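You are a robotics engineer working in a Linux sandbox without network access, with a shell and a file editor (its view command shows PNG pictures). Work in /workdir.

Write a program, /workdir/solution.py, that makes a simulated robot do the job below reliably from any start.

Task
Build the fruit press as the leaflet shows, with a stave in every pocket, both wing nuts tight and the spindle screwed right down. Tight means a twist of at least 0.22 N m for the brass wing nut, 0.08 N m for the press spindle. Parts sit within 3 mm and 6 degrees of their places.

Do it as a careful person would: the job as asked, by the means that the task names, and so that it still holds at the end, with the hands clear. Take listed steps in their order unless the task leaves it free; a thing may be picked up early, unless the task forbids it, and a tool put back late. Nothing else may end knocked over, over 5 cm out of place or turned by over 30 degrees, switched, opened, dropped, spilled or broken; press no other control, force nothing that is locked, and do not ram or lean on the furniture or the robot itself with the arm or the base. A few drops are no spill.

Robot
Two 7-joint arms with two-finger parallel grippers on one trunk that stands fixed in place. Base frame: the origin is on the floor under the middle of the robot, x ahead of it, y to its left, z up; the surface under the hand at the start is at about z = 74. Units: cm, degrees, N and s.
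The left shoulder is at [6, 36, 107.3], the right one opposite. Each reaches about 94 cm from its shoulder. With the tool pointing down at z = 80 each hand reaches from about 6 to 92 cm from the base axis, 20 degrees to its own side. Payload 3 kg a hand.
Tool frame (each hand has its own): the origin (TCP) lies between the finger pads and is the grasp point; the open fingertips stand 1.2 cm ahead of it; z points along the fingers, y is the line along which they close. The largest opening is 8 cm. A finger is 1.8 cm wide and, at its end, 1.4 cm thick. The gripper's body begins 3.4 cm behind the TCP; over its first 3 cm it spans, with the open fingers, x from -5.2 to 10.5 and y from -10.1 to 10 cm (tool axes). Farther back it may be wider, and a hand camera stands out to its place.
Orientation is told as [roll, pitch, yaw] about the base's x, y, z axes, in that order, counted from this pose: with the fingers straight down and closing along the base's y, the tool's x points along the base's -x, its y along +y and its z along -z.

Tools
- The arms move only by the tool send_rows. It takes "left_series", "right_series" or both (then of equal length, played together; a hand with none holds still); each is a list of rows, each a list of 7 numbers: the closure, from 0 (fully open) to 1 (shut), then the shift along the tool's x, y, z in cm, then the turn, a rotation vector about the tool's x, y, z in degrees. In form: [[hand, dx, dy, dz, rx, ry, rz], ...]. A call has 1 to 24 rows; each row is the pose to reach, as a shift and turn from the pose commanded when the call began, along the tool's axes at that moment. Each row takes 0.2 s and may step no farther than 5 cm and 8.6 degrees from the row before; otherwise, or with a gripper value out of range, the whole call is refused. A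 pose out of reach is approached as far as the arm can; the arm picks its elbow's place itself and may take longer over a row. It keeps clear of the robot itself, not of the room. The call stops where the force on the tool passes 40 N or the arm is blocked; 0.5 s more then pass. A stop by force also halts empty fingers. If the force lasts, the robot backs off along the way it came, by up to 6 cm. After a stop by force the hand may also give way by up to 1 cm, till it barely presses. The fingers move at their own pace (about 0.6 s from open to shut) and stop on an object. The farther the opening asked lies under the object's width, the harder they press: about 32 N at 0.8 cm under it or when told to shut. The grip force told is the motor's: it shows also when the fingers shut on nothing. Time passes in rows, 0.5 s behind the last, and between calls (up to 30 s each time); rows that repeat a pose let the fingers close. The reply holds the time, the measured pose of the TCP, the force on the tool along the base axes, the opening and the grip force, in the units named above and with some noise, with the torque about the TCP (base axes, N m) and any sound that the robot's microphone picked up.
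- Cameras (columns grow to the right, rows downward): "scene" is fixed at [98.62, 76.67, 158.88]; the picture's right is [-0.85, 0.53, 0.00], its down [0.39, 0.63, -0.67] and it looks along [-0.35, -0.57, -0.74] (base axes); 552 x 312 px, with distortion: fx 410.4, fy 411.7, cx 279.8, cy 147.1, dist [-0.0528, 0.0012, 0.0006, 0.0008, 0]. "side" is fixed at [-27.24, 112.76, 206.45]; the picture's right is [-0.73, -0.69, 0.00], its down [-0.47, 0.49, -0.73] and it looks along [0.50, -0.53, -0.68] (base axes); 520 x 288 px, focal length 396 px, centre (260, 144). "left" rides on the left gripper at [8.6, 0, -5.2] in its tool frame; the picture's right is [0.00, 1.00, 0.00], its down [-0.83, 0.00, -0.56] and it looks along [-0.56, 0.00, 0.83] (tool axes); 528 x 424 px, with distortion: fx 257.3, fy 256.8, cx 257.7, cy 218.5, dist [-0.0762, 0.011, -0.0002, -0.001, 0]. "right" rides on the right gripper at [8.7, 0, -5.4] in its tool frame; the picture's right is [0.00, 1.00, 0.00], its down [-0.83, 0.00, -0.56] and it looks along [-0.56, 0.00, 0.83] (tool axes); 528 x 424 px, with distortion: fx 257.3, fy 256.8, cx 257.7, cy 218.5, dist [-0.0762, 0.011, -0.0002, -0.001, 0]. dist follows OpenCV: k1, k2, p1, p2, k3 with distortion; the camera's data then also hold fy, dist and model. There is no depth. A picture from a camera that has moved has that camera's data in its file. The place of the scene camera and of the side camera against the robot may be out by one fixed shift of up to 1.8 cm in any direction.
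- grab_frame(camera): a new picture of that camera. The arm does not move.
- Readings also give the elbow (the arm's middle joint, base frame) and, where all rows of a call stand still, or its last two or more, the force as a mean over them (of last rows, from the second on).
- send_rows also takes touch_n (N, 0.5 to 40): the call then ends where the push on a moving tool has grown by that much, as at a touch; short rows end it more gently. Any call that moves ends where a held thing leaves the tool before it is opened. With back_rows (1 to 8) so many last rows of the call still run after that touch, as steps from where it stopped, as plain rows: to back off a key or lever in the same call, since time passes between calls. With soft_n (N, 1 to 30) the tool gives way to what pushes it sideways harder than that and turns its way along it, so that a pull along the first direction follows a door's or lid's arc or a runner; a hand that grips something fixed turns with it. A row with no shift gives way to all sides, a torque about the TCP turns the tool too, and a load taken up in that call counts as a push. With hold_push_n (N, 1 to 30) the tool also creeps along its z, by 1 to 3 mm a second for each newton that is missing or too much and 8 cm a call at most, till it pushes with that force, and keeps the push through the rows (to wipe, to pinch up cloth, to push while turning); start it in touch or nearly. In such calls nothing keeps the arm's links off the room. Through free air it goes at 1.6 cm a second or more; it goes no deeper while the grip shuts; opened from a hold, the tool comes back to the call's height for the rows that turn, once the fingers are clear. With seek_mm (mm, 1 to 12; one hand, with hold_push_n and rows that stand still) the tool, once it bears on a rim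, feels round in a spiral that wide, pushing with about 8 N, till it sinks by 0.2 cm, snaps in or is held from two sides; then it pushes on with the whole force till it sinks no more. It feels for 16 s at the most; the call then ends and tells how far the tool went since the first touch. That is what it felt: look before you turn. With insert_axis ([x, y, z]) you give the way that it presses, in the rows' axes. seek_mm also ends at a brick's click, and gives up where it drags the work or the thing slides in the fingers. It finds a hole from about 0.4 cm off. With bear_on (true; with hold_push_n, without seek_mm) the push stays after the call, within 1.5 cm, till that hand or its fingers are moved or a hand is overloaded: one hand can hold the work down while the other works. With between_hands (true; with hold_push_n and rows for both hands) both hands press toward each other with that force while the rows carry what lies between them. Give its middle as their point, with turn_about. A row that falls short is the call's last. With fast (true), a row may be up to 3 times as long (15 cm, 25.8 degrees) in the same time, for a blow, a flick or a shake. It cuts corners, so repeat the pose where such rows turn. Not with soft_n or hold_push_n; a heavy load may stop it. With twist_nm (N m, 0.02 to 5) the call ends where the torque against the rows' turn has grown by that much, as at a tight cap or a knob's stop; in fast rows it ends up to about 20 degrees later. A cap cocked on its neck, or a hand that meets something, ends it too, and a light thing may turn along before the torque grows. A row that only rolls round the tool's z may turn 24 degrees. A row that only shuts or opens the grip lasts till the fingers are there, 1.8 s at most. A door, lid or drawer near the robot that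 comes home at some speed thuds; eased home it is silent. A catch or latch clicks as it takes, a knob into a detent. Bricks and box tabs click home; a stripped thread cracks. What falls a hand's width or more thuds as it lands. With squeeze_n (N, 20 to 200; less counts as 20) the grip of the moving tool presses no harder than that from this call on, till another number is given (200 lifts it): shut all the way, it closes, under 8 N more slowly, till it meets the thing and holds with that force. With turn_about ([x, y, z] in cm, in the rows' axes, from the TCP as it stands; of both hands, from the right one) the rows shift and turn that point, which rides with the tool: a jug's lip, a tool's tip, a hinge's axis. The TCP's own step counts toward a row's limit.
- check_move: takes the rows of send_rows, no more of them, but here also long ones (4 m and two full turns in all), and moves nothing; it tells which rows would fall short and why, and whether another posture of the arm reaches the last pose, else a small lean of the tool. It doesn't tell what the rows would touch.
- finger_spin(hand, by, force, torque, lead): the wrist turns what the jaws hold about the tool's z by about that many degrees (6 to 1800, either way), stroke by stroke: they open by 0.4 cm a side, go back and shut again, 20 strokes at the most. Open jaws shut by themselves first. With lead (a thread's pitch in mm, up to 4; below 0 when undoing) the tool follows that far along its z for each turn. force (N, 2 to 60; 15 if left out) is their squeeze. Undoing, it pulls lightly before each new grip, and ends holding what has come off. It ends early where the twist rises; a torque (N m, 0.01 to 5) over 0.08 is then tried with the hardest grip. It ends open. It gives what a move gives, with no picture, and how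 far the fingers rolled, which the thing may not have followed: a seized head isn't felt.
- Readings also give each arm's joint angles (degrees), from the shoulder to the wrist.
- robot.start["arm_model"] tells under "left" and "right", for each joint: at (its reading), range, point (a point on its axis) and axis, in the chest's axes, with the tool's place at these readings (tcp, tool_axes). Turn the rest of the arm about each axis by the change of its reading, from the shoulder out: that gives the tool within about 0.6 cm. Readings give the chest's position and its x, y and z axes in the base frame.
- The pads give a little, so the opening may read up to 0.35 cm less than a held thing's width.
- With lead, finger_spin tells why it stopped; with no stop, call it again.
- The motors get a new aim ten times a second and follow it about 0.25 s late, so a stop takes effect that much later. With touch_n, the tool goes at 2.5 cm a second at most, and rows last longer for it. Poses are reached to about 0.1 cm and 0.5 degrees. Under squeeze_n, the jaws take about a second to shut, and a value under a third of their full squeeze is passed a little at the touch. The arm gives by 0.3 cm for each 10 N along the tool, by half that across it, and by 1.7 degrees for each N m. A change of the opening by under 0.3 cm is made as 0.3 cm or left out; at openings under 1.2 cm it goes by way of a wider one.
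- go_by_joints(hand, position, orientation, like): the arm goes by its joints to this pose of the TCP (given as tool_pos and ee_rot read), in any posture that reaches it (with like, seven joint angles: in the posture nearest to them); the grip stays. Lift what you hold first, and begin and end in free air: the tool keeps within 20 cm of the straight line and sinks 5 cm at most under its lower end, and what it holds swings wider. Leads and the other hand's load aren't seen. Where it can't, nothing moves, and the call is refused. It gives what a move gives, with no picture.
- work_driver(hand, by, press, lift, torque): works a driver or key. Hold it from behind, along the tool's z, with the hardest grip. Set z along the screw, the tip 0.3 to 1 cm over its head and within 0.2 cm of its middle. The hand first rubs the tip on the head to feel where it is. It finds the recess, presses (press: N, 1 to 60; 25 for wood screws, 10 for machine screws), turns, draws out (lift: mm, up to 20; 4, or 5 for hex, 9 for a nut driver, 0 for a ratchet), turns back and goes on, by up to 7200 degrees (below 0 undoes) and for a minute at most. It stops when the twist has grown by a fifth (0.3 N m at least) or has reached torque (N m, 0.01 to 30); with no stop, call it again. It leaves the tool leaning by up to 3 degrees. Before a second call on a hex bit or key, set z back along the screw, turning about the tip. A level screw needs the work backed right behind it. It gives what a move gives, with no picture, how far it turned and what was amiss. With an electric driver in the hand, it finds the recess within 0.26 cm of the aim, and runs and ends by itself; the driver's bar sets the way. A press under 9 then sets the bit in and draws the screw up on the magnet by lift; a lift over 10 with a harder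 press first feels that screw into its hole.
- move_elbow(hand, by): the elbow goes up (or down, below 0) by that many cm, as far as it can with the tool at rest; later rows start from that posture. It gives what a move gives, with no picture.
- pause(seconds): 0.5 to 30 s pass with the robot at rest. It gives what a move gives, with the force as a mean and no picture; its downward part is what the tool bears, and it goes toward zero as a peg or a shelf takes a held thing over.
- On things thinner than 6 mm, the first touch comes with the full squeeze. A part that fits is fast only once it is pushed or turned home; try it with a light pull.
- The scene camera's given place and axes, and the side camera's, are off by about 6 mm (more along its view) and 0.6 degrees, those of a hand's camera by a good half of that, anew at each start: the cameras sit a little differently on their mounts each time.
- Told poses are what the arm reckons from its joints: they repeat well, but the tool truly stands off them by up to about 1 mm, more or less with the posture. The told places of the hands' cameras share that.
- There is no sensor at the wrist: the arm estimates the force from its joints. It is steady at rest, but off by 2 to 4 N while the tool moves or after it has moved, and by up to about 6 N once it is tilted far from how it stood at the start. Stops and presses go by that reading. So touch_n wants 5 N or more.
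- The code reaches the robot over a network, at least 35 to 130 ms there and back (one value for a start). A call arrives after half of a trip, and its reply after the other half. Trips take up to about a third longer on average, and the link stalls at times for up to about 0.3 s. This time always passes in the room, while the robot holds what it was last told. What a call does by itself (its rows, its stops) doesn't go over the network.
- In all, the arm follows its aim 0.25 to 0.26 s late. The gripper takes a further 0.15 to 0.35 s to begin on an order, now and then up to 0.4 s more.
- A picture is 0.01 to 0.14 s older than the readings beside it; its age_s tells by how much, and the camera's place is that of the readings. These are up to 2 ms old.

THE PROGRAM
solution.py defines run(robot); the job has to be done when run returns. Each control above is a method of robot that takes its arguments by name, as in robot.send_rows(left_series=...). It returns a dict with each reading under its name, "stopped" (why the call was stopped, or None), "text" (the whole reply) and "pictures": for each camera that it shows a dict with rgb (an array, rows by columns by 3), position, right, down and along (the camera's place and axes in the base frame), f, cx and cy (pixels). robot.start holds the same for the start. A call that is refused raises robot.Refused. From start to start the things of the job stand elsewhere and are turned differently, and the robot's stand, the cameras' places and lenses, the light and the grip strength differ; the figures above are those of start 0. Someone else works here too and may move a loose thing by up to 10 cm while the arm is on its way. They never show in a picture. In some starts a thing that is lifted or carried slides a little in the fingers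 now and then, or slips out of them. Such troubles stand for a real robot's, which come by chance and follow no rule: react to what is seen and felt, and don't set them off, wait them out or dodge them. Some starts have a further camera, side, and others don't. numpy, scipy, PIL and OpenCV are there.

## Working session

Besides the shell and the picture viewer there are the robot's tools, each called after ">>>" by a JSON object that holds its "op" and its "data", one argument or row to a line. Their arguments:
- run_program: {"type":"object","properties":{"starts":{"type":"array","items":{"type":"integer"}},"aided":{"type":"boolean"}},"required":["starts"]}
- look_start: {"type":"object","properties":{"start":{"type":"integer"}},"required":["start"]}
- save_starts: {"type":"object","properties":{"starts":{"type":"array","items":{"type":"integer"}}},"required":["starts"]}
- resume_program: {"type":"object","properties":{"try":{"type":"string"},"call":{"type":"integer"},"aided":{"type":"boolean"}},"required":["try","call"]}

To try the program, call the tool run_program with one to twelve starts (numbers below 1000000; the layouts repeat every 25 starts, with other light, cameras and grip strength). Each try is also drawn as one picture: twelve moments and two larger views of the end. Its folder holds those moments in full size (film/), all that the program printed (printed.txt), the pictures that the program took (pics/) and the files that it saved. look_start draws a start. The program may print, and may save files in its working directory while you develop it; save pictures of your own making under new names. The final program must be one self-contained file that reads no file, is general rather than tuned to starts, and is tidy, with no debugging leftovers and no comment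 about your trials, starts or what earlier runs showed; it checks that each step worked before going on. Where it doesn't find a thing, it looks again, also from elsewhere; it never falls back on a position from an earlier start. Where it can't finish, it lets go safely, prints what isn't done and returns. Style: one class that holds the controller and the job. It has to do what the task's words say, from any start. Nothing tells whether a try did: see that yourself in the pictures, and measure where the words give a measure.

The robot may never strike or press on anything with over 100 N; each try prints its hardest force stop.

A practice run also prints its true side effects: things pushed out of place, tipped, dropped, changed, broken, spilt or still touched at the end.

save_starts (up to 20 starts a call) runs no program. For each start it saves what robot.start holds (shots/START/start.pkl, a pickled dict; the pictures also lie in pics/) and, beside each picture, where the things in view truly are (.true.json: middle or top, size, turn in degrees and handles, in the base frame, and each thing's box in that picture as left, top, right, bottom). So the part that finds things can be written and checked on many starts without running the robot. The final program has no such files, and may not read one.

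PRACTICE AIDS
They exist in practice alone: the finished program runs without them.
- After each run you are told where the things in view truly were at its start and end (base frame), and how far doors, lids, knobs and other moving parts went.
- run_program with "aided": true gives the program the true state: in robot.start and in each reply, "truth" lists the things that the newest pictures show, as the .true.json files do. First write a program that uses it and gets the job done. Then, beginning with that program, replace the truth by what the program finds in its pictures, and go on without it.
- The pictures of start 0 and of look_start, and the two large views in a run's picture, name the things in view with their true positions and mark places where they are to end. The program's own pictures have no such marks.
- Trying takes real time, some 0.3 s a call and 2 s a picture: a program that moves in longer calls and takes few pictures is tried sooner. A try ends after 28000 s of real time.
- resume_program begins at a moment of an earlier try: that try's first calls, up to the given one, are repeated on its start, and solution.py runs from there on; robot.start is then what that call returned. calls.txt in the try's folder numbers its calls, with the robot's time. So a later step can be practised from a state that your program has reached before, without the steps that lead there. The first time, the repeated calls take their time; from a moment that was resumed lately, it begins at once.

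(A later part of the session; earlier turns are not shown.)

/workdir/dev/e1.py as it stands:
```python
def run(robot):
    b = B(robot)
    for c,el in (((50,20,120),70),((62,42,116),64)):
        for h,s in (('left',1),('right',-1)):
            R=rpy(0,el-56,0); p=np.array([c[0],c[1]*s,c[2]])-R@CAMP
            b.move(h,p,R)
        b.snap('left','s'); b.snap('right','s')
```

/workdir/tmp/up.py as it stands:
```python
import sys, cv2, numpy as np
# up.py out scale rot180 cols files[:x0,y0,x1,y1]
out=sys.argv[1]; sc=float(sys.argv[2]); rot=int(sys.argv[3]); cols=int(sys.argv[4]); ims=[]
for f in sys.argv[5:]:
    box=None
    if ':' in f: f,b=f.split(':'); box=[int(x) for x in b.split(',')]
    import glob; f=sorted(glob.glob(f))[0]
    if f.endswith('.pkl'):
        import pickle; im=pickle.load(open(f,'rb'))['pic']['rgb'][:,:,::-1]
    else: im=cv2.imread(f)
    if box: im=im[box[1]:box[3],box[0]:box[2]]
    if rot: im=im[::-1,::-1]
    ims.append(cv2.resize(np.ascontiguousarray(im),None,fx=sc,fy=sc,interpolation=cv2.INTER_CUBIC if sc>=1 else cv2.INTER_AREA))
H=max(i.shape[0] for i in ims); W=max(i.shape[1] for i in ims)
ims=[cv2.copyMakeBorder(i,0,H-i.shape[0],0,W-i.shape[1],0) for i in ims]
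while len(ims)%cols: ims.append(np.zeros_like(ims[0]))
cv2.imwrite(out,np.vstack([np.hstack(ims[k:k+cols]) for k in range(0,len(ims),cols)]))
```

>>> {"op": "run_program", "data": {
  "starts": [1,2,3,4,5,6,7,8,9,10,11,12]
}}

```text
start 1: the program ran to its end; ended at 9 s after 8 calls; force stops 0; side effects: none; picture: runs/006_start1/film.png
truly, at the start (base frame, cm): press pan middle [76.0, 16.2, 81.7], turned 172.0 degrees; drain plate middle [82.6, 38.7, 75.3], turned 58.0 degrees; beech stave middle [56.8, 51.6, 79.0], turned -84.0 degrees; beech stave middle [57.3, 46.2, 79.0], turned -84.0 degrees; beech stave middle [57.9, 40.8, 79.0], turned -84.0 degrees; beech stave middle [58.5, 35.5, 79.0], turned -84.0 degrees; beech stave middle [61.8, 52.1, 79.0], turned -84.0 degrees; beech stave middle [62.3, 46.7, 79.0], turned -84.0 degrees; beech stave middle [62.9, 41.3, 79.0], turned -84.0 degrees; beech stave middle [63.4, 36.0, 79.0], turned -84.0 degrees; beech stave middle [66.7, 52.6, 79.0], turned -84.0 degrees; beech stave middle [67.3, 47.2, 79.0], turned -84.0 degrees; beech stave middle [67.9, 41.9, 79.0], turned -84.0 degrees; beech stave middle [68.4, 36.5, 79.0], turned -84.0 degrees; red hoop middle [86.7, -17.6, 74.8], turned 12.0 degrees; pressure plate middle [77.6, 61.4, 76.7], turned -75.0 degrees
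truly, at the end (base frame, cm): press pan middle [76.0, 16.2, 81.7], turned 172.0 degrees; drain plate middle [82.6, 38.7, 75.3], turned 58.0 degrees; beech stave middle [56.8, 51.6, 79.0], turned -84.0 degrees; beech stave middle [57.3, 46.2, 79.0], turned -84.0 degrees; beech stave middle [57.9, 40.8, 79.0], turned -84.0 degrees; beech stave middle [58.5, 35.5, 79.0], turned -84.0 degrees; beech stave middle [61.8, 52.1, 79.0], turned -84.0 degrees; beech stave middle [62.3, 46.7, 79.0], turned -84.0 degrees; beech stave middle [62.9, 41.3, 79.0], turned -84.0 degrees; beech stave middle [63.4, 36.0, 79.0], turned -84.0 degrees; beech stave middle [66.7, 52.6, 79.0], turned -84.0 degrees; beech stave middle [67.3, 47.2, 79.0], turned -84.0 degrees; beech stave middle [67.9, 41.9, 79.0], turned -84.0 degrees; beech stave middle [68.4, 36.5, 79.0], turned -84.0 degrees; red hoop middle [86.7, -17.6, 74.8], turned 12.0 degrees; pressure plate middle [77.6, 61.4, 76.7], turned -75.0 degrees

start 2: the program ran to its end; ended at 10 s after 8 calls; force stops 0; side effects: none; picture: runs/006_start2/film.png
truly, at the start (base frame, cm): press pan middle [73.9, 14.1, 81.7], turned 104.0 degrees; drain plate middle [74.4, 41.5, 75.3], turned -178.0 degrees; beech stave middle [51.7, 51.4, 79.0], turned -90.0 degrees; beech stave middle [51.7, 46.0, 79.0], turned -90.0 degrees; beech stave middle [51.7, 40.6, 79.0], turned -90.0 degrees; beech stave middle [51.7, 35.2, 79.0], turned -90.0 degrees; beech stave middle [56.7, 51.4, 79.0], turned -90.0 degrees; beech stave middle [56.7, 46.0, 79.0], turned -90.0 degrees; beech stave middle [56.7, 40.6, 79.0], turned -90.0 degrees; beech stave middle [56.7, 35.2, 79.0], turned -90.0 degrees; beech stave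 middle [61.7, 51.4, 79.0], turned -90.0 degrees; beech stave middle [61.7, 46.0, 79.0], turned -90.0 degrees; beech stave middle [61.7, 40.6, 79.0], turned -90.0 degrees; beech stave middle [61.7, 35.2, 79.0], turned -90.0 degrees; red hoop middle [80.0, -16.4, 74.8], turned 141.0 degrees; pressure plate middle [86.9, 50.2, 76.7], turned 20.0 degrees
truly, at the end (base frame, cm): press pan middle [73.9, 14.1, 81.7], turned 104.0 degrees; drain plate middle [74.4, 41.5, 75.3], turned -178.0 degrees; beech stave middle [51.7, 51.4, 79.0], turned -90.0 degrees; beech stave middle [51.7, 46.0, 79.0], turned -90.0 degrees; beech stave middle [51.7, 40.6, 79.0], turned -90.0 degrees; beech stave middle [51.7, 35.2, 79.0], turned -90.0 degrees; beech stave middle [56.7, 51.4, 79.0], turned -90.0 degrees; beech stave middle [56.7, 46.0, 79.0], turned -90.0 degrees; beech stave middle [56.7, 40.6, 79.0], turned -90.0 degrees; beech stave middle [56.7, 35.2, 79.0], turned -90.0 degrees; beech stave middle [61.7, 51.4, 79.0], turned -90.0 degrees; beech stave middle [61.7, 46.0, 79.0], turned -90.0 degrees; beech stave middle [61.7, 40.6, 79.0], turned -90.0 degrees; beech stave middle [61.7, 35.2, 79.0], turned -90.0 degrees; red hoop middle [80.0, -16.4, 74.8], turned 141.0 degrees; pressure plate middle [86.9, 50.2, 76.7], turned 20.0 degrees

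start 3: the program ran to its end; ended at 7 s after 8 calls; force stops 0; side effects: none; picture: runs/006_start3/film.png
truly, at the start (base frame, cm): press pan middle [60.8, -0.5, 81.7], turned 81.0 degrees; drain plate middle [79.1, 25.3, 75.3], turned -111.0 degrees; beech stave middle [49.7, 34.8, 79.0], turned -83.0 degrees; beech stave middle [50.4, 29.4, 79.0], turned -83.0 degrees; beech stave middle [51.0, 24.1, 79.0], turned -83.0 degrees; beech stave middle [51.7, 18.7, 79.0], turned -83.0 degrees; beech stave middle [54.7, 35.4, 79.0], turned -83.0 degrees; beech stave middle [55.3, 30.1, 79.0], turned -83.0 degrees; beech stave middle [56.0, 24.7, 79.0], turned -83.0 degrees; beech stave middle [56.7, 19.3, 79.0], turned -83.0 degrees; beech stave middle [59.7, 36.0, 79.0], turned -83.0 degrees; beech stave middle [60.3, 30.7, 79.0], turned -83.0 degrees; beech stave middle [61.0, 25.3, 79.0], turned -83.0 degrees; beech stave middle [61.6, 19.9, 79.0], turned -83.0 degrees; red hoop middle [78.4, -31.2, 74.8], turned 85.0 degrees; pressure plate middle [76.4, 42.7, 76.7], turned 64.0 degrees
truly, at the end (base frame, cm): press pan middle [60.8, -0.5, 81.7], turned 81.0 degrees; drain plate middle [79.1, 25.3, 75.3], turned -111.0 degrees; beech stave middle [49.7, 34.8, 79.0], turned -83.0 degrees; beech stave middle [50.4, 29.4, 79.0], turned -83.0 degrees; beech stave middle [51.0, 24.1, 79.0], turned -83.0 degrees; beech stave middle [51.7, 18.7, 79.0], turned -83.0 degrees; beech stave middle [54.7, 35.4, 79.0], turned -83.0 degrees; beech stave middle [55.3, 30.1, 79.0], turned -83.0 degrees; beech stave middle [56.0, 24.7, 79.0], turned -83.0 degrees; beech stave middle [56.7, 19.3, 79.0], turned -83.0 degrees; beech stave middle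 [59.7, 36.0, 79.0], turned -83.0 degrees; beech stave middle [60.3, 30.7, 79.0], turned -83.0 degrees; beech stave middle [61.0, 25.3, 79.0], turned -83.0 degrees; beech stave middle [61.6, 19.9, 79.0], turned -83.0 degrees; red hoop middle [78.4, -31.2, 74.8], turned 85.0 degrees; pressure plate middle [76.4, 42.7, 76.7], turned 64.0 degrees

start 4: the program ran to its end; ended at 7 s after 8 calls; force stops 0; side effects: none; picture: runs/006_start4/film.png
truly, at the start (base frame, cm): press pan middle [71.3, 1.3, 81.7], turned -97.0 degrees; drain plate middle [75.0, 23.9, 75.3], turned -19.0 degrees; beech stave middle [53.3, 41.1, 79.0], turned -88.0 degrees; beech stave middle [53.5, 35.8, 79.0], turned -88.0 degrees; beech stave middle [53.7, 30.4, 79.0], turned -88.0 degrees; beech stave middle [53.9, 25.0, 79.0], turned -88.0 degrees; beech stave middle [58.3, 41.3, 79.0], turned -88.0 degrees; beech stave middle [58.5, 35.9, 79.0], turned -88.0 degrees; beech stave middle [58.7, 30.5, 79.0], turned -88.0 degrees; beech stave middle [58.9, 25.1, 79.0], turned -88.0 degrees; beech stave middle [63.3, 41.5, 79.0], turned -88.0 degrees; beech stave middle [63.5, 36.1, 79.0], turned -88.0 degrees; beech stave middle [63.7, 30.7, 79.0], turned -88.0 degrees; beech stave middle [63.9, 25.3, 79.0], turned -88.0 degrees; red hoop middle [73.1, -25.3, 74.8], turned 90.0 degrees; pressure plate middle [79.0, 44.4, 76.7], turned 33.0 degrees
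truly, at the end (base frame, cm): press pan middle [71.3, 1.3, 81.7], turned -97.0 degrees; drain plate middle [75.0, 23.9, 75.3], turned -19.0 degrees; beech stave middle [53.3, 41.1, 79.0], turned -88.0 degrees; beech stave middle [53.5, 35.8, 79.0], turned -88.0 degrees; beech stave middle [53.7, 30.4, 79.0], turned -88.0 degrees; beech stave middle [53.9, 25.0, 79.0], turned -88.0 degrees; beech stave middle [58.3, 41.3, 79.0], turned -88.0 degrees; beech stave middle [58.5, 35.9, 79.0], turned -88.0 degrees; beech stave middle [58.7, 30.5, 79.0], turned -88.0 degrees; beech stave middle [58.9, 25.1, 79.0], turned -88.0 degrees; beech stave middle [63.3, 41.5, 79.0], turned -88.0 degrees; beech stave middle [63.5, 36.1, 79.0], turned -88.0 degrees; beech stave middle [63.7, 30.7, 79.0], turned -88.0 degrees; beech stave middle [63.9, 25.3, 79.0], turned -88.0 degrees; red hoop middle [73.1, -25.3, 74.8], turned 90.0 degrees; pressure plate middle [79.0, 44.4, 76.7], turned 33.0 degrees

start 5: the program ran to its end; ended at 7 s after 8 calls; force stops 0; side effects: none; picture: runs/006_start5/film.png
truly, at the start (base frame, cm): press pan middle [50.7, 12.7, 81.7], turned -170.0 degrees; drain plate middle [68.1, 31.5, 75.3], turned 149.0 degrees; beech stave middle [41.9, 43.2, 79.0], turned -70.0 degrees; beech stave middle [43.8, 38.1, 79.0], turned -70.0 degrees; beech stave middle [45.6, 33.0, 79.0], turned -70.0 degrees; beech stave middle [47.4, 27.9, 79.0], turned -70.0 degrees; beech stave middle [46.6, 44.9, 79.0], turned -70.0 degrees; beech stave middle [48.5, 39.8, 79.0], turned -70.0 degrees; beech stave middle [50.3, 34.7, 79.0], turned -70.0 degrees; beech stave middle [52.1, 29.6, 79.0], turned -70.0 degrees; beech stave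 middle [51.3, 46.6, 79.0], turned -70.0 degrees; beech stave middle [53.2, 41.5, 79.0], turned -70.0 degrees; beech stave middle [55.0, 36.4, 79.0], turned -70.0 degrees; beech stave middle [56.8, 31.3, 79.0], turned -70.0 degrees; red hoop middle [63.1, -14.5, 74.8], turned 92.0 degrees; pressure plate middle [70.5, 45.4, 76.7], turned 161.0 degrees
truly, at the end (base frame, cm): press pan middle [50.7, 12.7, 81.7], turned -170.0 degrees; drain plate middle [68.1, 31.5, 75.3], turned 149.0 degrees; beech stave middle [41.9, 43.2, 79.0], turned -70.0 degrees; beech stave middle [43.8, 38.1, 79.0], turned -70.0 degrees; beech stave middle [45.6, 33.0, 79.0], turned -70.0 degrees; beech stave middle [47.4, 27.9, 79.0], turned -70.0 degrees; beech stave middle [46.6, 44.9, 79.0], turned -70.0 degrees; beech stave middle [48.5, 39.8, 79.0], turned -70.0 degrees; beech stave middle [50.3, 34.7, 79.0], turned -70.0 degrees; beech stave middle [52.1, 29.6, 79.0], turned -70.0 degrees; beech stave middle [51.3, 46.6, 79.0], turned -70.0 degrees; beech stave middle [53.2, 41.5, 79.0], turned -70.0 degrees; beech stave middle [55.0, 36.4, 79.0], turned -70.0 degrees; beech stave middle [56.8, 31.3, 79.0], turned -70.0 degrees; red hoop middle [63.1, -14.5, 74.8], turned 92.0 degrees; pressure plate middle [70.5, 45.4, 76.7], turned 161.0 degrees

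start 6: the program ran to its end; ended at 8 s after 8 calls; force stops 0; side effects: none; picture: runs/006_start6/film.png
truly, at the start (base frame, cm): press pan middle [73.1, 3.0, 81.7], turned -173.0 degrees; drain plate middle [92.8, 23.5, 75.3], turned 108.0 degrees; beech stave middle [60.5, 43.3, 79.0], turned -99.0 degrees; beech stave middle [59.7, 38.0, 79.0], turned -99.0 degrees; beech stave middle [58.9, 32.7, 79.0], turned -99.0 degrees; beech stave middle [58.1, 27.3, 79.0], turned -99.0 degrees; beech stave middle [65.5, 42.6, 79.0], turned -99.0 degrees; beech stave middle [64.7, 37.2, 79.0], turned -99.0 degrees; beech stave middle [63.9, 31.9, 79.0], turned -99.0 degrees; beech stave middle [63.1, 26.6, 79.0], turned -99.0 degrees; beech stave middle [70.4, 41.8, 79.0], turned -99.0 degrees; beech stave middle [69.6, 36.5, 79.0], turned -99.0 degrees; beech stave middle [68.8, 31.2, 79.0], turned -99.0 degrees; beech stave middle [68.0, 25.8, 79.0], turned -99.0 degrees; red hoop middle [88.0, -27.2, 74.8], turned 41.0 degrees; pressure plate middle [89.3, 49.0, 76.7], turned -32.0 degrees
truly, at the end (base frame, cm): press pan middle [73.1, 3.0, 81.7], turned -173.0 degrees; drain plate middle [92.8, 23.5, 75.3], turned 108.0 degrees; beech stave middle [60.5, 43.3, 79.0], turned -99.0 degrees; beech stave middle [59.7, 38.0, 79.0], turned -99.0 degrees; beech stave middle [58.9, 32.7, 79.0], turned -99.0 degrees; beech stave middle [58.1, 27.3, 79.0], turned -99.0 degrees; beech stave middle [65.5, 42.6, 79.0], turned -99.0 degrees; beech stave middle [64.7, 37.2, 79.0], turned -99.0 degrees; beech stave middle [63.9, 31.9, 79.0], turned -99.0 degrees; beech stave middle [63.1, 26.6, 79.0], turned -99.0 degrees; beech stave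 middle [70.4, 41.8, 79.0], turned -99.0 degrees; beech stave middle [69.6, 36.5, 79.0], turned -99.0 degrees; beech stave middle [68.8, 31.2, 79.0], turned -99.0 degrees; beech stave middle [68.0, 25.8, 79.0], turned -99.0 degrees; red hoop middle [88.0, -27.2, 74.8], turned 41.0 degrees; pressure plate middle [89.3, 49.0, 76.7], turned -32.0 degrees

start 7: the program ran to its end; ended at 8 s after 8 calls; force stops 0; side effects: none; picture: runs/006_start7/film.png
truly, at the start (base frame, cm): press pan middle [66.7, 11.0, 81.7], turned -3.0 degrees; drain plate middle [81.3, 40.0, 75.3], turned 168.0 degrees; beech stave middle [57.5, 52.8, 79.0], turned -108.0 degrees; beech stave middle [55.8, 47.7, 79.0], turned -108.0 degrees; beech stave middle [54.1, 42.6, 79.0], turned -108.0 degrees; beech stave middle [52.4, 37.5, 79.0], turned -108.0 degrees; beech stave middle [62.2, 51.3, 79.0], turned -108.0 degrees; beech stave middle [60.6, 46.1, 79.0], turned -108.0 degrees; beech stave middle [58.9, 41.0, 79.0], turned -108.0 degrees; beech stave middle [57.2, 35.9, 79.0], turned -108.0 degrees; beech stave middle [67.0, 49.7, 79.0], turned -108.0 degrees; beech stave middle [65.3, 44.6, 79.0], turned -108.0 degrees; beech stave middle [63.6, 39.4, 79.0], turned -108.0 degrees; beech stave middle [61.9, 34.3, 79.0], turned -108.0 degrees; red hoop middle [81.0, -9.1, 74.8], turned -80.0 degrees; pressure plate middle [73.1, 63.6, 76.7], turned -73.0 degrees
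truly, at the end (base frame, cm): press pan middle [66.7, 11.0, 81.7], turned -3.0 degrees; drain plate middle [81.3, 40.0, 75.3], turned 168.0 degrees; beech stave middle [57.5, 52.8, 79.0], turned -108.0 degrees; beech stave middle [55.8, 47.7, 79.0], turned -108.0 degrees; beech stave middle [54.1, 42.6, 79.0], turned -108.0 degrees; beech stave middle [52.4, 37.5, 79.0], turned -108.0 degrees; beech stave middle [62.2, 51.3, 79.0], turned -108.0 degrees; beech stave middle [60.6, 46.1, 79.0], turned -108.0 degrees; beech stave middle [58.9, 41.0, 79.0], turned -108.0 degrees; beech stave middle [57.2, 35.9, 79.0], turned -108.0 degrees; beech stave middle [67.0, 49.7, 79.0], turned -108.0 degrees; beech stave middle [65.3, 44.6, 79.0], turned -108.0 degrees; beech stave middle [63.6, 39.4, 79.0], turned -108.0 degrees; beech stave middle [61.9, 34.3, 79.0], turned -108.0 degrees; red hoop middle [81.0, -9.1, 74.8], turned -80.0 degrees; pressure plate middle [73.1, 63.6, 76.7], turned -73.0 degrees

start 8: the program ran to its end; ended at 9 s after 8 calls; force stops 0; side effects: none; picture: runs/006_start8/film.png
truly, at the start (base frame, cm): press pan middle [79.1, 12.6, 81.7], turned -6.0 degrees; drain plate middle [76.2, 31.7, 75.3], turned -3.0 degrees; beech stave middle [57.4, 44.4, 79.0], turned -87.0 degrees; beech stave middle [57.7, 39.0, 79.0], turned -87.0 degrees; beech stave middle [58.0, 33.6, 79.0], turned -87.0 degrees; beech stave middle [58.2, 28.2, 79.0], turned -87.0 degrees; beech stave middle [62.4, 44.7, 79.0], turned -87.0 degrees; beech stave middle [62.7, 39.3, 79.0], turned -87.0 degrees; beech stave middle [62.9, 33.9, 79.0], turned -87.0 degrees; beech stave middle [63.2, 28.5, 79.0], turned -87.0 degrees; beech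 stave middle [67.4, 44.9, 79.0], turned -87.0 degrees; beech stave middle [67.7, 39.5, 79.0], turned -87.0 degrees; beech stave middle [67.9, 34.1, 79.0], turned -87.0 degrees; beech stave middle [68.2, 28.7, 79.0], turned -87.0 degrees; red hoop middle [79.8, -18.8, 74.8], turned -90.0 degrees; pressure plate middle [80.5, 44.4, 76.7], turned 5.0 degrees
truly, at the end (base frame, cm): press pan middle [79.1, 12.6, 81.7], turned -6.0 degrees; drain plate middle [76.2, 31.7, 75.3], turned -3.0 degrees; beech stave middle [57.4, 44.4, 79.0], turned -87.0 degrees; beech stave middle [57.7, 39.0, 79.0], turned -87.0 degrees; beech stave middle [58.0, 33.6, 79.0], turned -87.0 degrees; beech stave middle [58.2, 28.2, 79.0], turned -87.0 degrees; beech stave middle [62.4, 44.7, 79.0], turned -87.0 degrees; beech stave middle [62.7, 39.3, 79.0], turned -87.0 degrees; beech stave middle [62.9, 33.9, 79.0], turned -87.0 degrees; beech stave middle [63.2, 28.5, 79.0], turned -87.0 degrees; beech stave middle [67.4, 44.9, 79.0], turned -87.0 degrees; beech stave middle [67.7, 39.5, 79.0], turned -87.0 degrees; beech stave middle [67.9, 34.1, 79.0], turned -87.0 degrees; beech stave middle [68.2, 28.7, 79.0], turned -87.0 degrees; red hoop middle [79.8, -18.8, 74.8], turned -90.0 degrees; pressure plate middle [80.5, 44.4, 76.7], turned 5.0 degrees

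start 9: the program ran to its end; ended at 7 s after 8 calls; force stops 0; side effects: none; picture: runs/006_start9/film.png
truly, at the start (base frame, cm): press pan middle [61.9, -0.5, 81.7], turned -33.0 degrees; drain plate middle [78.7, 22.9, 75.3], turned -98.0 degrees; beech stave middle [51.0, 41.9, 79.0], turned -91.0 degrees; beech stave middle [50.9, 36.5, 79.0], turned -91.0 degrees; beech stave middle [50.8, 31.1, 79.0], turned -91.0 degrees; beech stave middle [50.7, 25.7, 79.0], turned -91.0 degrees; beech stave middle [56.0, 41.9, 79.0], turned -91.0 degrees; beech stave middle [55.9, 36.5, 79.0], turned -91.0 degrees; beech stave middle [55.8, 31.1, 79.0], turned -91.0 degrees; beech stave middle [55.7, 25.7, 79.0], turned -91.0 degrees; beech stave middle [61.0, 41.8, 79.0], turned -91.0 degrees; beech stave middle [60.9, 36.4, 79.0], turned -91.0 degrees; beech stave middle [60.8, 31.0, 79.0], turned -91.0 degrees; beech stave middle [60.7, 25.6, 79.0], turned -91.0 degrees; red hoop middle [76.5, -27.6, 74.8], turned -127.0 degrees; pressure plate middle [80.2, 39.4, 76.7], turned 139.0 degrees
truly, at the end (base frame, cm): press pan middle [61.9, -0.5, 81.7], turned -33.0 degrees; drain plate middle [78.7, 22.9, 75.3], turned -98.0 degrees; beech stave middle [51.0, 41.9, 79.0], turned -91.0 degrees; beech stave middle [50.9, 36.5, 79.0], turned -91.0 degrees; beech stave middle [50.8, 31.1, 79.0], turned -91.0 degrees; beech stave middle [50.7, 25.7, 79.0], turned -91.0 degrees; beech stave middle [56.0, 41.9, 79.0], turned -91.0 degrees; beech stave middle [55.9, 36.5, 79.0], turned -91.0 degrees; beech stave middle [55.8, 31.1, 79.0], turned -91.0 degrees; beech stave middle [55.7, 25.7, 79.0], turned -91.0 degrees; beech stave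 middle [61.0, 41.8, 79.0], turned -91.0 degrees; beech stave middle [60.9, 36.4, 79.0], turned -91.0 degrees; beech stave middle [60.8, 31.0, 79.0], turned -91.0 degrees; beech stave middle [60.7, 25.6, 79.0], turned -91.0 degrees; red hoop middle [76.5, -27.6, 74.8], turned -127.0 degrees; pressure plate middle [80.2, 39.4, 76.7], turned 139.0 degrees

start 10: the program ran to its end; ended at 7 s after 8 calls; force stops 0; side effects: none; picture: runs/006_start10/film.png
truly, at the start (base frame, cm): press pan middle [80.3, 1.7, 81.7], turned -106.0 degrees; drain plate middle [83.2, 35.5, 75.3], turned -53.0 degrees; beech stave middle [59.6, 45.6, 79.0], turned -80.0 degrees; beech stave middle [60.5, 40.3, 79.0], turned -80.0 degrees; beech stave middle [61.5, 35.0, 79.0], turned -80.0 degrees; beech stave middle [62.4, 29.7, 79.0], turned -80.0 degrees; beech stave middle [64.5, 46.5, 79.0], turned -80.0 degrees; beech stave middle [65.4, 41.2, 79.0], turned -80.0 degrees; beech stave middle [66.4, 35.9, 79.0], turned -80.0 degrees; beech stave middle [67.3, 30.6, 79.0], turned -80.0 degrees; beech stave middle [69.4, 47.4, 79.0], turned -80.0 degrees; beech stave middle [70.4, 42.1, 79.0], turned -80.0 degrees; beech stave middle [71.3, 36.7, 79.0], turned -80.0 degrees; beech stave middle [72.2, 31.4, 79.0], turned -80.0 degrees; red hoop middle [84.8, -23.9, 74.8], turned -89.0 degrees; pressure plate middle [88.6, 50.1, 76.7], turned 11.0 degrees
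truly, at the end (base frame, cm): press pan middle [80.3, 1.7, 81.7], turned -106.0 degrees; drain plate middle [83.2, 35.5, 75.3], turned -53.0 degrees; beech stave middle [59.6, 45.6, 79.0], turned -80.0 degrees; beech stave middle [60.5, 40.3, 79.0], turned -80.0 degrees; beech stave middle [61.5, 35.0, 79.0], turned -80.0 degrees; beech stave middle [62.4, 29.7, 79.0], turned -80.0 degrees; beech stave middle [64.5, 46.5, 79.0], turned -80.0 degrees; beech stave middle [65.4, 41.2, 79.0], turned -80.0 degrees; beech stave middle [66.4, 35.9, 79.0], turned -80.0 degrees; beech stave middle [67.3, 30.6, 79.0], turned -80.0 degrees; beech stave middle [69.4, 47.4, 79.0], turned -80.0 degrees; beech stave middle [70.4, 42.1, 79.0], turned -80.0 degrees; beech stave middle [71.3, 36.7, 79.0], turned -80.0 degrees; beech stave middle [72.2, 31.4, 79.0], turned -80.0 degrees; red hoop middle [84.8, -23.9, 74.8], turned -89.0 degrees; pressure plate middle [88.6, 50.1, 76.7], turned 11.0 degrees

start 11: the program ran to its end; ended at 7 s after 8 calls; force stops 0; side effects: none; picture: runs/006_start11/film.png
truly, at the start (base frame, cm): press pan middle [79.6, 11.2, 81.7], turned 3.0 degrees; drain plate middle [92.3, 35.0, 75.3], turned -69.0 degrees; beech stave middle [64.7, 44.2, 79.0], turned -82.0 degrees; beech stave middle [65.5, 38.9, 79.0], turned -82.0 degrees; beech stave middle [66.2, 33.5, 79.0], turned -82.0 degrees; beech stave middle [66.9, 28.1, 79.0], turned -82.0 degrees; beech stave middle [69.7, 44.9, 79.0], turned -82.0 degrees; beech stave middle [70.4, 39.5, 79.0], turned -82.0 degrees; beech stave middle [71.1, 34.2, 79.0], turned -82.0 degrees; beech stave middle [71.9, 28.8, 79.0], turned -82.0 degrees; beech stave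 middle [74.6, 45.5, 79.0], turned -82.0 degrees; beech stave middle [75.4, 40.2, 79.0], turned -82.0 degrees; beech stave middle [76.1, 34.8, 79.0], turned -82.0 degrees; beech stave middle [76.8, 29.5, 79.0], turned -82.0 degrees; red hoop middle [91.2, -16.2, 74.8], turned -120.0 degrees; pressure plate middle [91.5, 60.5, 76.7], turned 133.0 degrees
truly, at the end (base frame, cm): press pan middle [79.6, 11.2, 81.7], turned 3.0 degrees; drain plate middle [92.3, 35.0, 75.3], turned -69.0 degrees; beech stave middle [64.7, 44.2, 79.0], turned -82.0 degrees; beech stave middle [65.5, 38.9, 79.0], turned -82.0 degrees; beech stave middle [66.2, 33.5, 79.0], turned -82.0 degrees; beech stave middle [66.9, 28.1, 79.0], turned -82.0 degrees; beech stave middle [69.7, 44.9, 79.0], turned -82.0 degrees; beech stave middle [70.4, 39.5, 79.0], turned -82.0 degrees; beech stave middle [71.1, 34.2, 79.0], turned -82.0 degrees; beech stave middle [71.9, 28.8, 79.0], turned -82.0 degrees; beech stave middle [74.6, 45.5, 79.0], turned -82.0 degrees; beech stave middle [75.4, 40.2, 79.0], turned -82.0 degrees; beech stave middle [76.1, 34.8, 79.0], turned -82.0 degrees; beech stave middle [76.8, 29.5, 79.0], turned -82.0 degrees; red hoop middle [91.2, -16.2, 74.8], turned -120.0 degrees; pressure plate middle [91.5, 60.5, 76.7], turned 133.0 degrees

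start 12: the program ran to its end; ended at 8 s after 8 calls; force stops 0; side effects: none; picture: runs/006_start12/film.png
truly, at the start (base frame, cm): press pan middle [72.3, 15.6, 81.7], turned 92.0 degrees; drain plate middle [89.1, 27.4, 75.3], turned 89.0 degrees; beech stave middle [60.3, 52.1, 79.0], turned -77.0 degrees; beech stave middle [61.5, 46.9, 79.0], turned -77.0 degrees; beech stave middle [62.7, 41.6, 79.0], turned -77.0 degrees; beech stave middle [63.8, 36.3, 79.0], turned -77.0 degrees; beech stave middle [65.1, 53.3, 79.0], turned -77.0 degrees; beech stave middle [66.3, 48.0, 79.0], turned -77.0 degrees; beech stave middle [67.5, 42.7, 79.0], turned -77.0 degrees; beech stave middle [68.7, 37.5, 79.0], turned -77.0 degrees; beech stave middle [70.0, 54.4, 79.0], turned -77.0 degrees; beech stave middle [71.2, 49.1, 79.0], turned -77.0 degrees; beech stave middle [72.4, 43.8, 79.0], turned -77.0 degrees; beech stave middle [73.6, 38.6, 79.0], turned -77.0 degrees; red hoop middle [80.6, -11.8, 74.8], turned 146.0 degrees; pressure plate middle [90.3, 49.9, 76.7], turned 36.0 degrees
truly, at the end (base frame, cm): press pan middle [72.3, 15.6, 81.7], turned 92.0 degrees; drain plate middle [89.1, 27.4, 75.3], turned 89.0 degrees; beech stave middle [60.3, 52.1, 79.0], turned -77.0 degrees; beech stave middle [61.5, 46.9, 79.0], turned -77.0 degrees; beech stave middle [62.7, 41.6, 79.0], turned -77.0 degrees; beech stave middle [63.8, 36.3, 79.0], turned -77.0 degrees; beech stave middle [65.1, 53.3, 79.0], turned -77.0 degrees; beech stave middle [66.3, 48.0, 79.0], turned -77.0 degrees; beech stave middle [67.5, 42.7, 79.0], turned -77.0 degrees; beech stave middle [68.7, 37.5, 79.0], turned -77.0 degrees; beech stave middle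 [70.0, 54.4, 79.0], turned -77.0 degrees; beech stave middle [71.2, 49.1, 79.0], turned -77.0 degrees; beech stave middle [72.4, 43.8, 79.0], turned -77.0 degrees; beech stave middle [73.6, 38.6, 79.0], turned -77.0 degrees; red hoop middle [80.6, -11.8, 74.8], turned 146.0 degrees; pressure plate middle [90.3, 49.9, 76.7], turned 36.0 degrees
```

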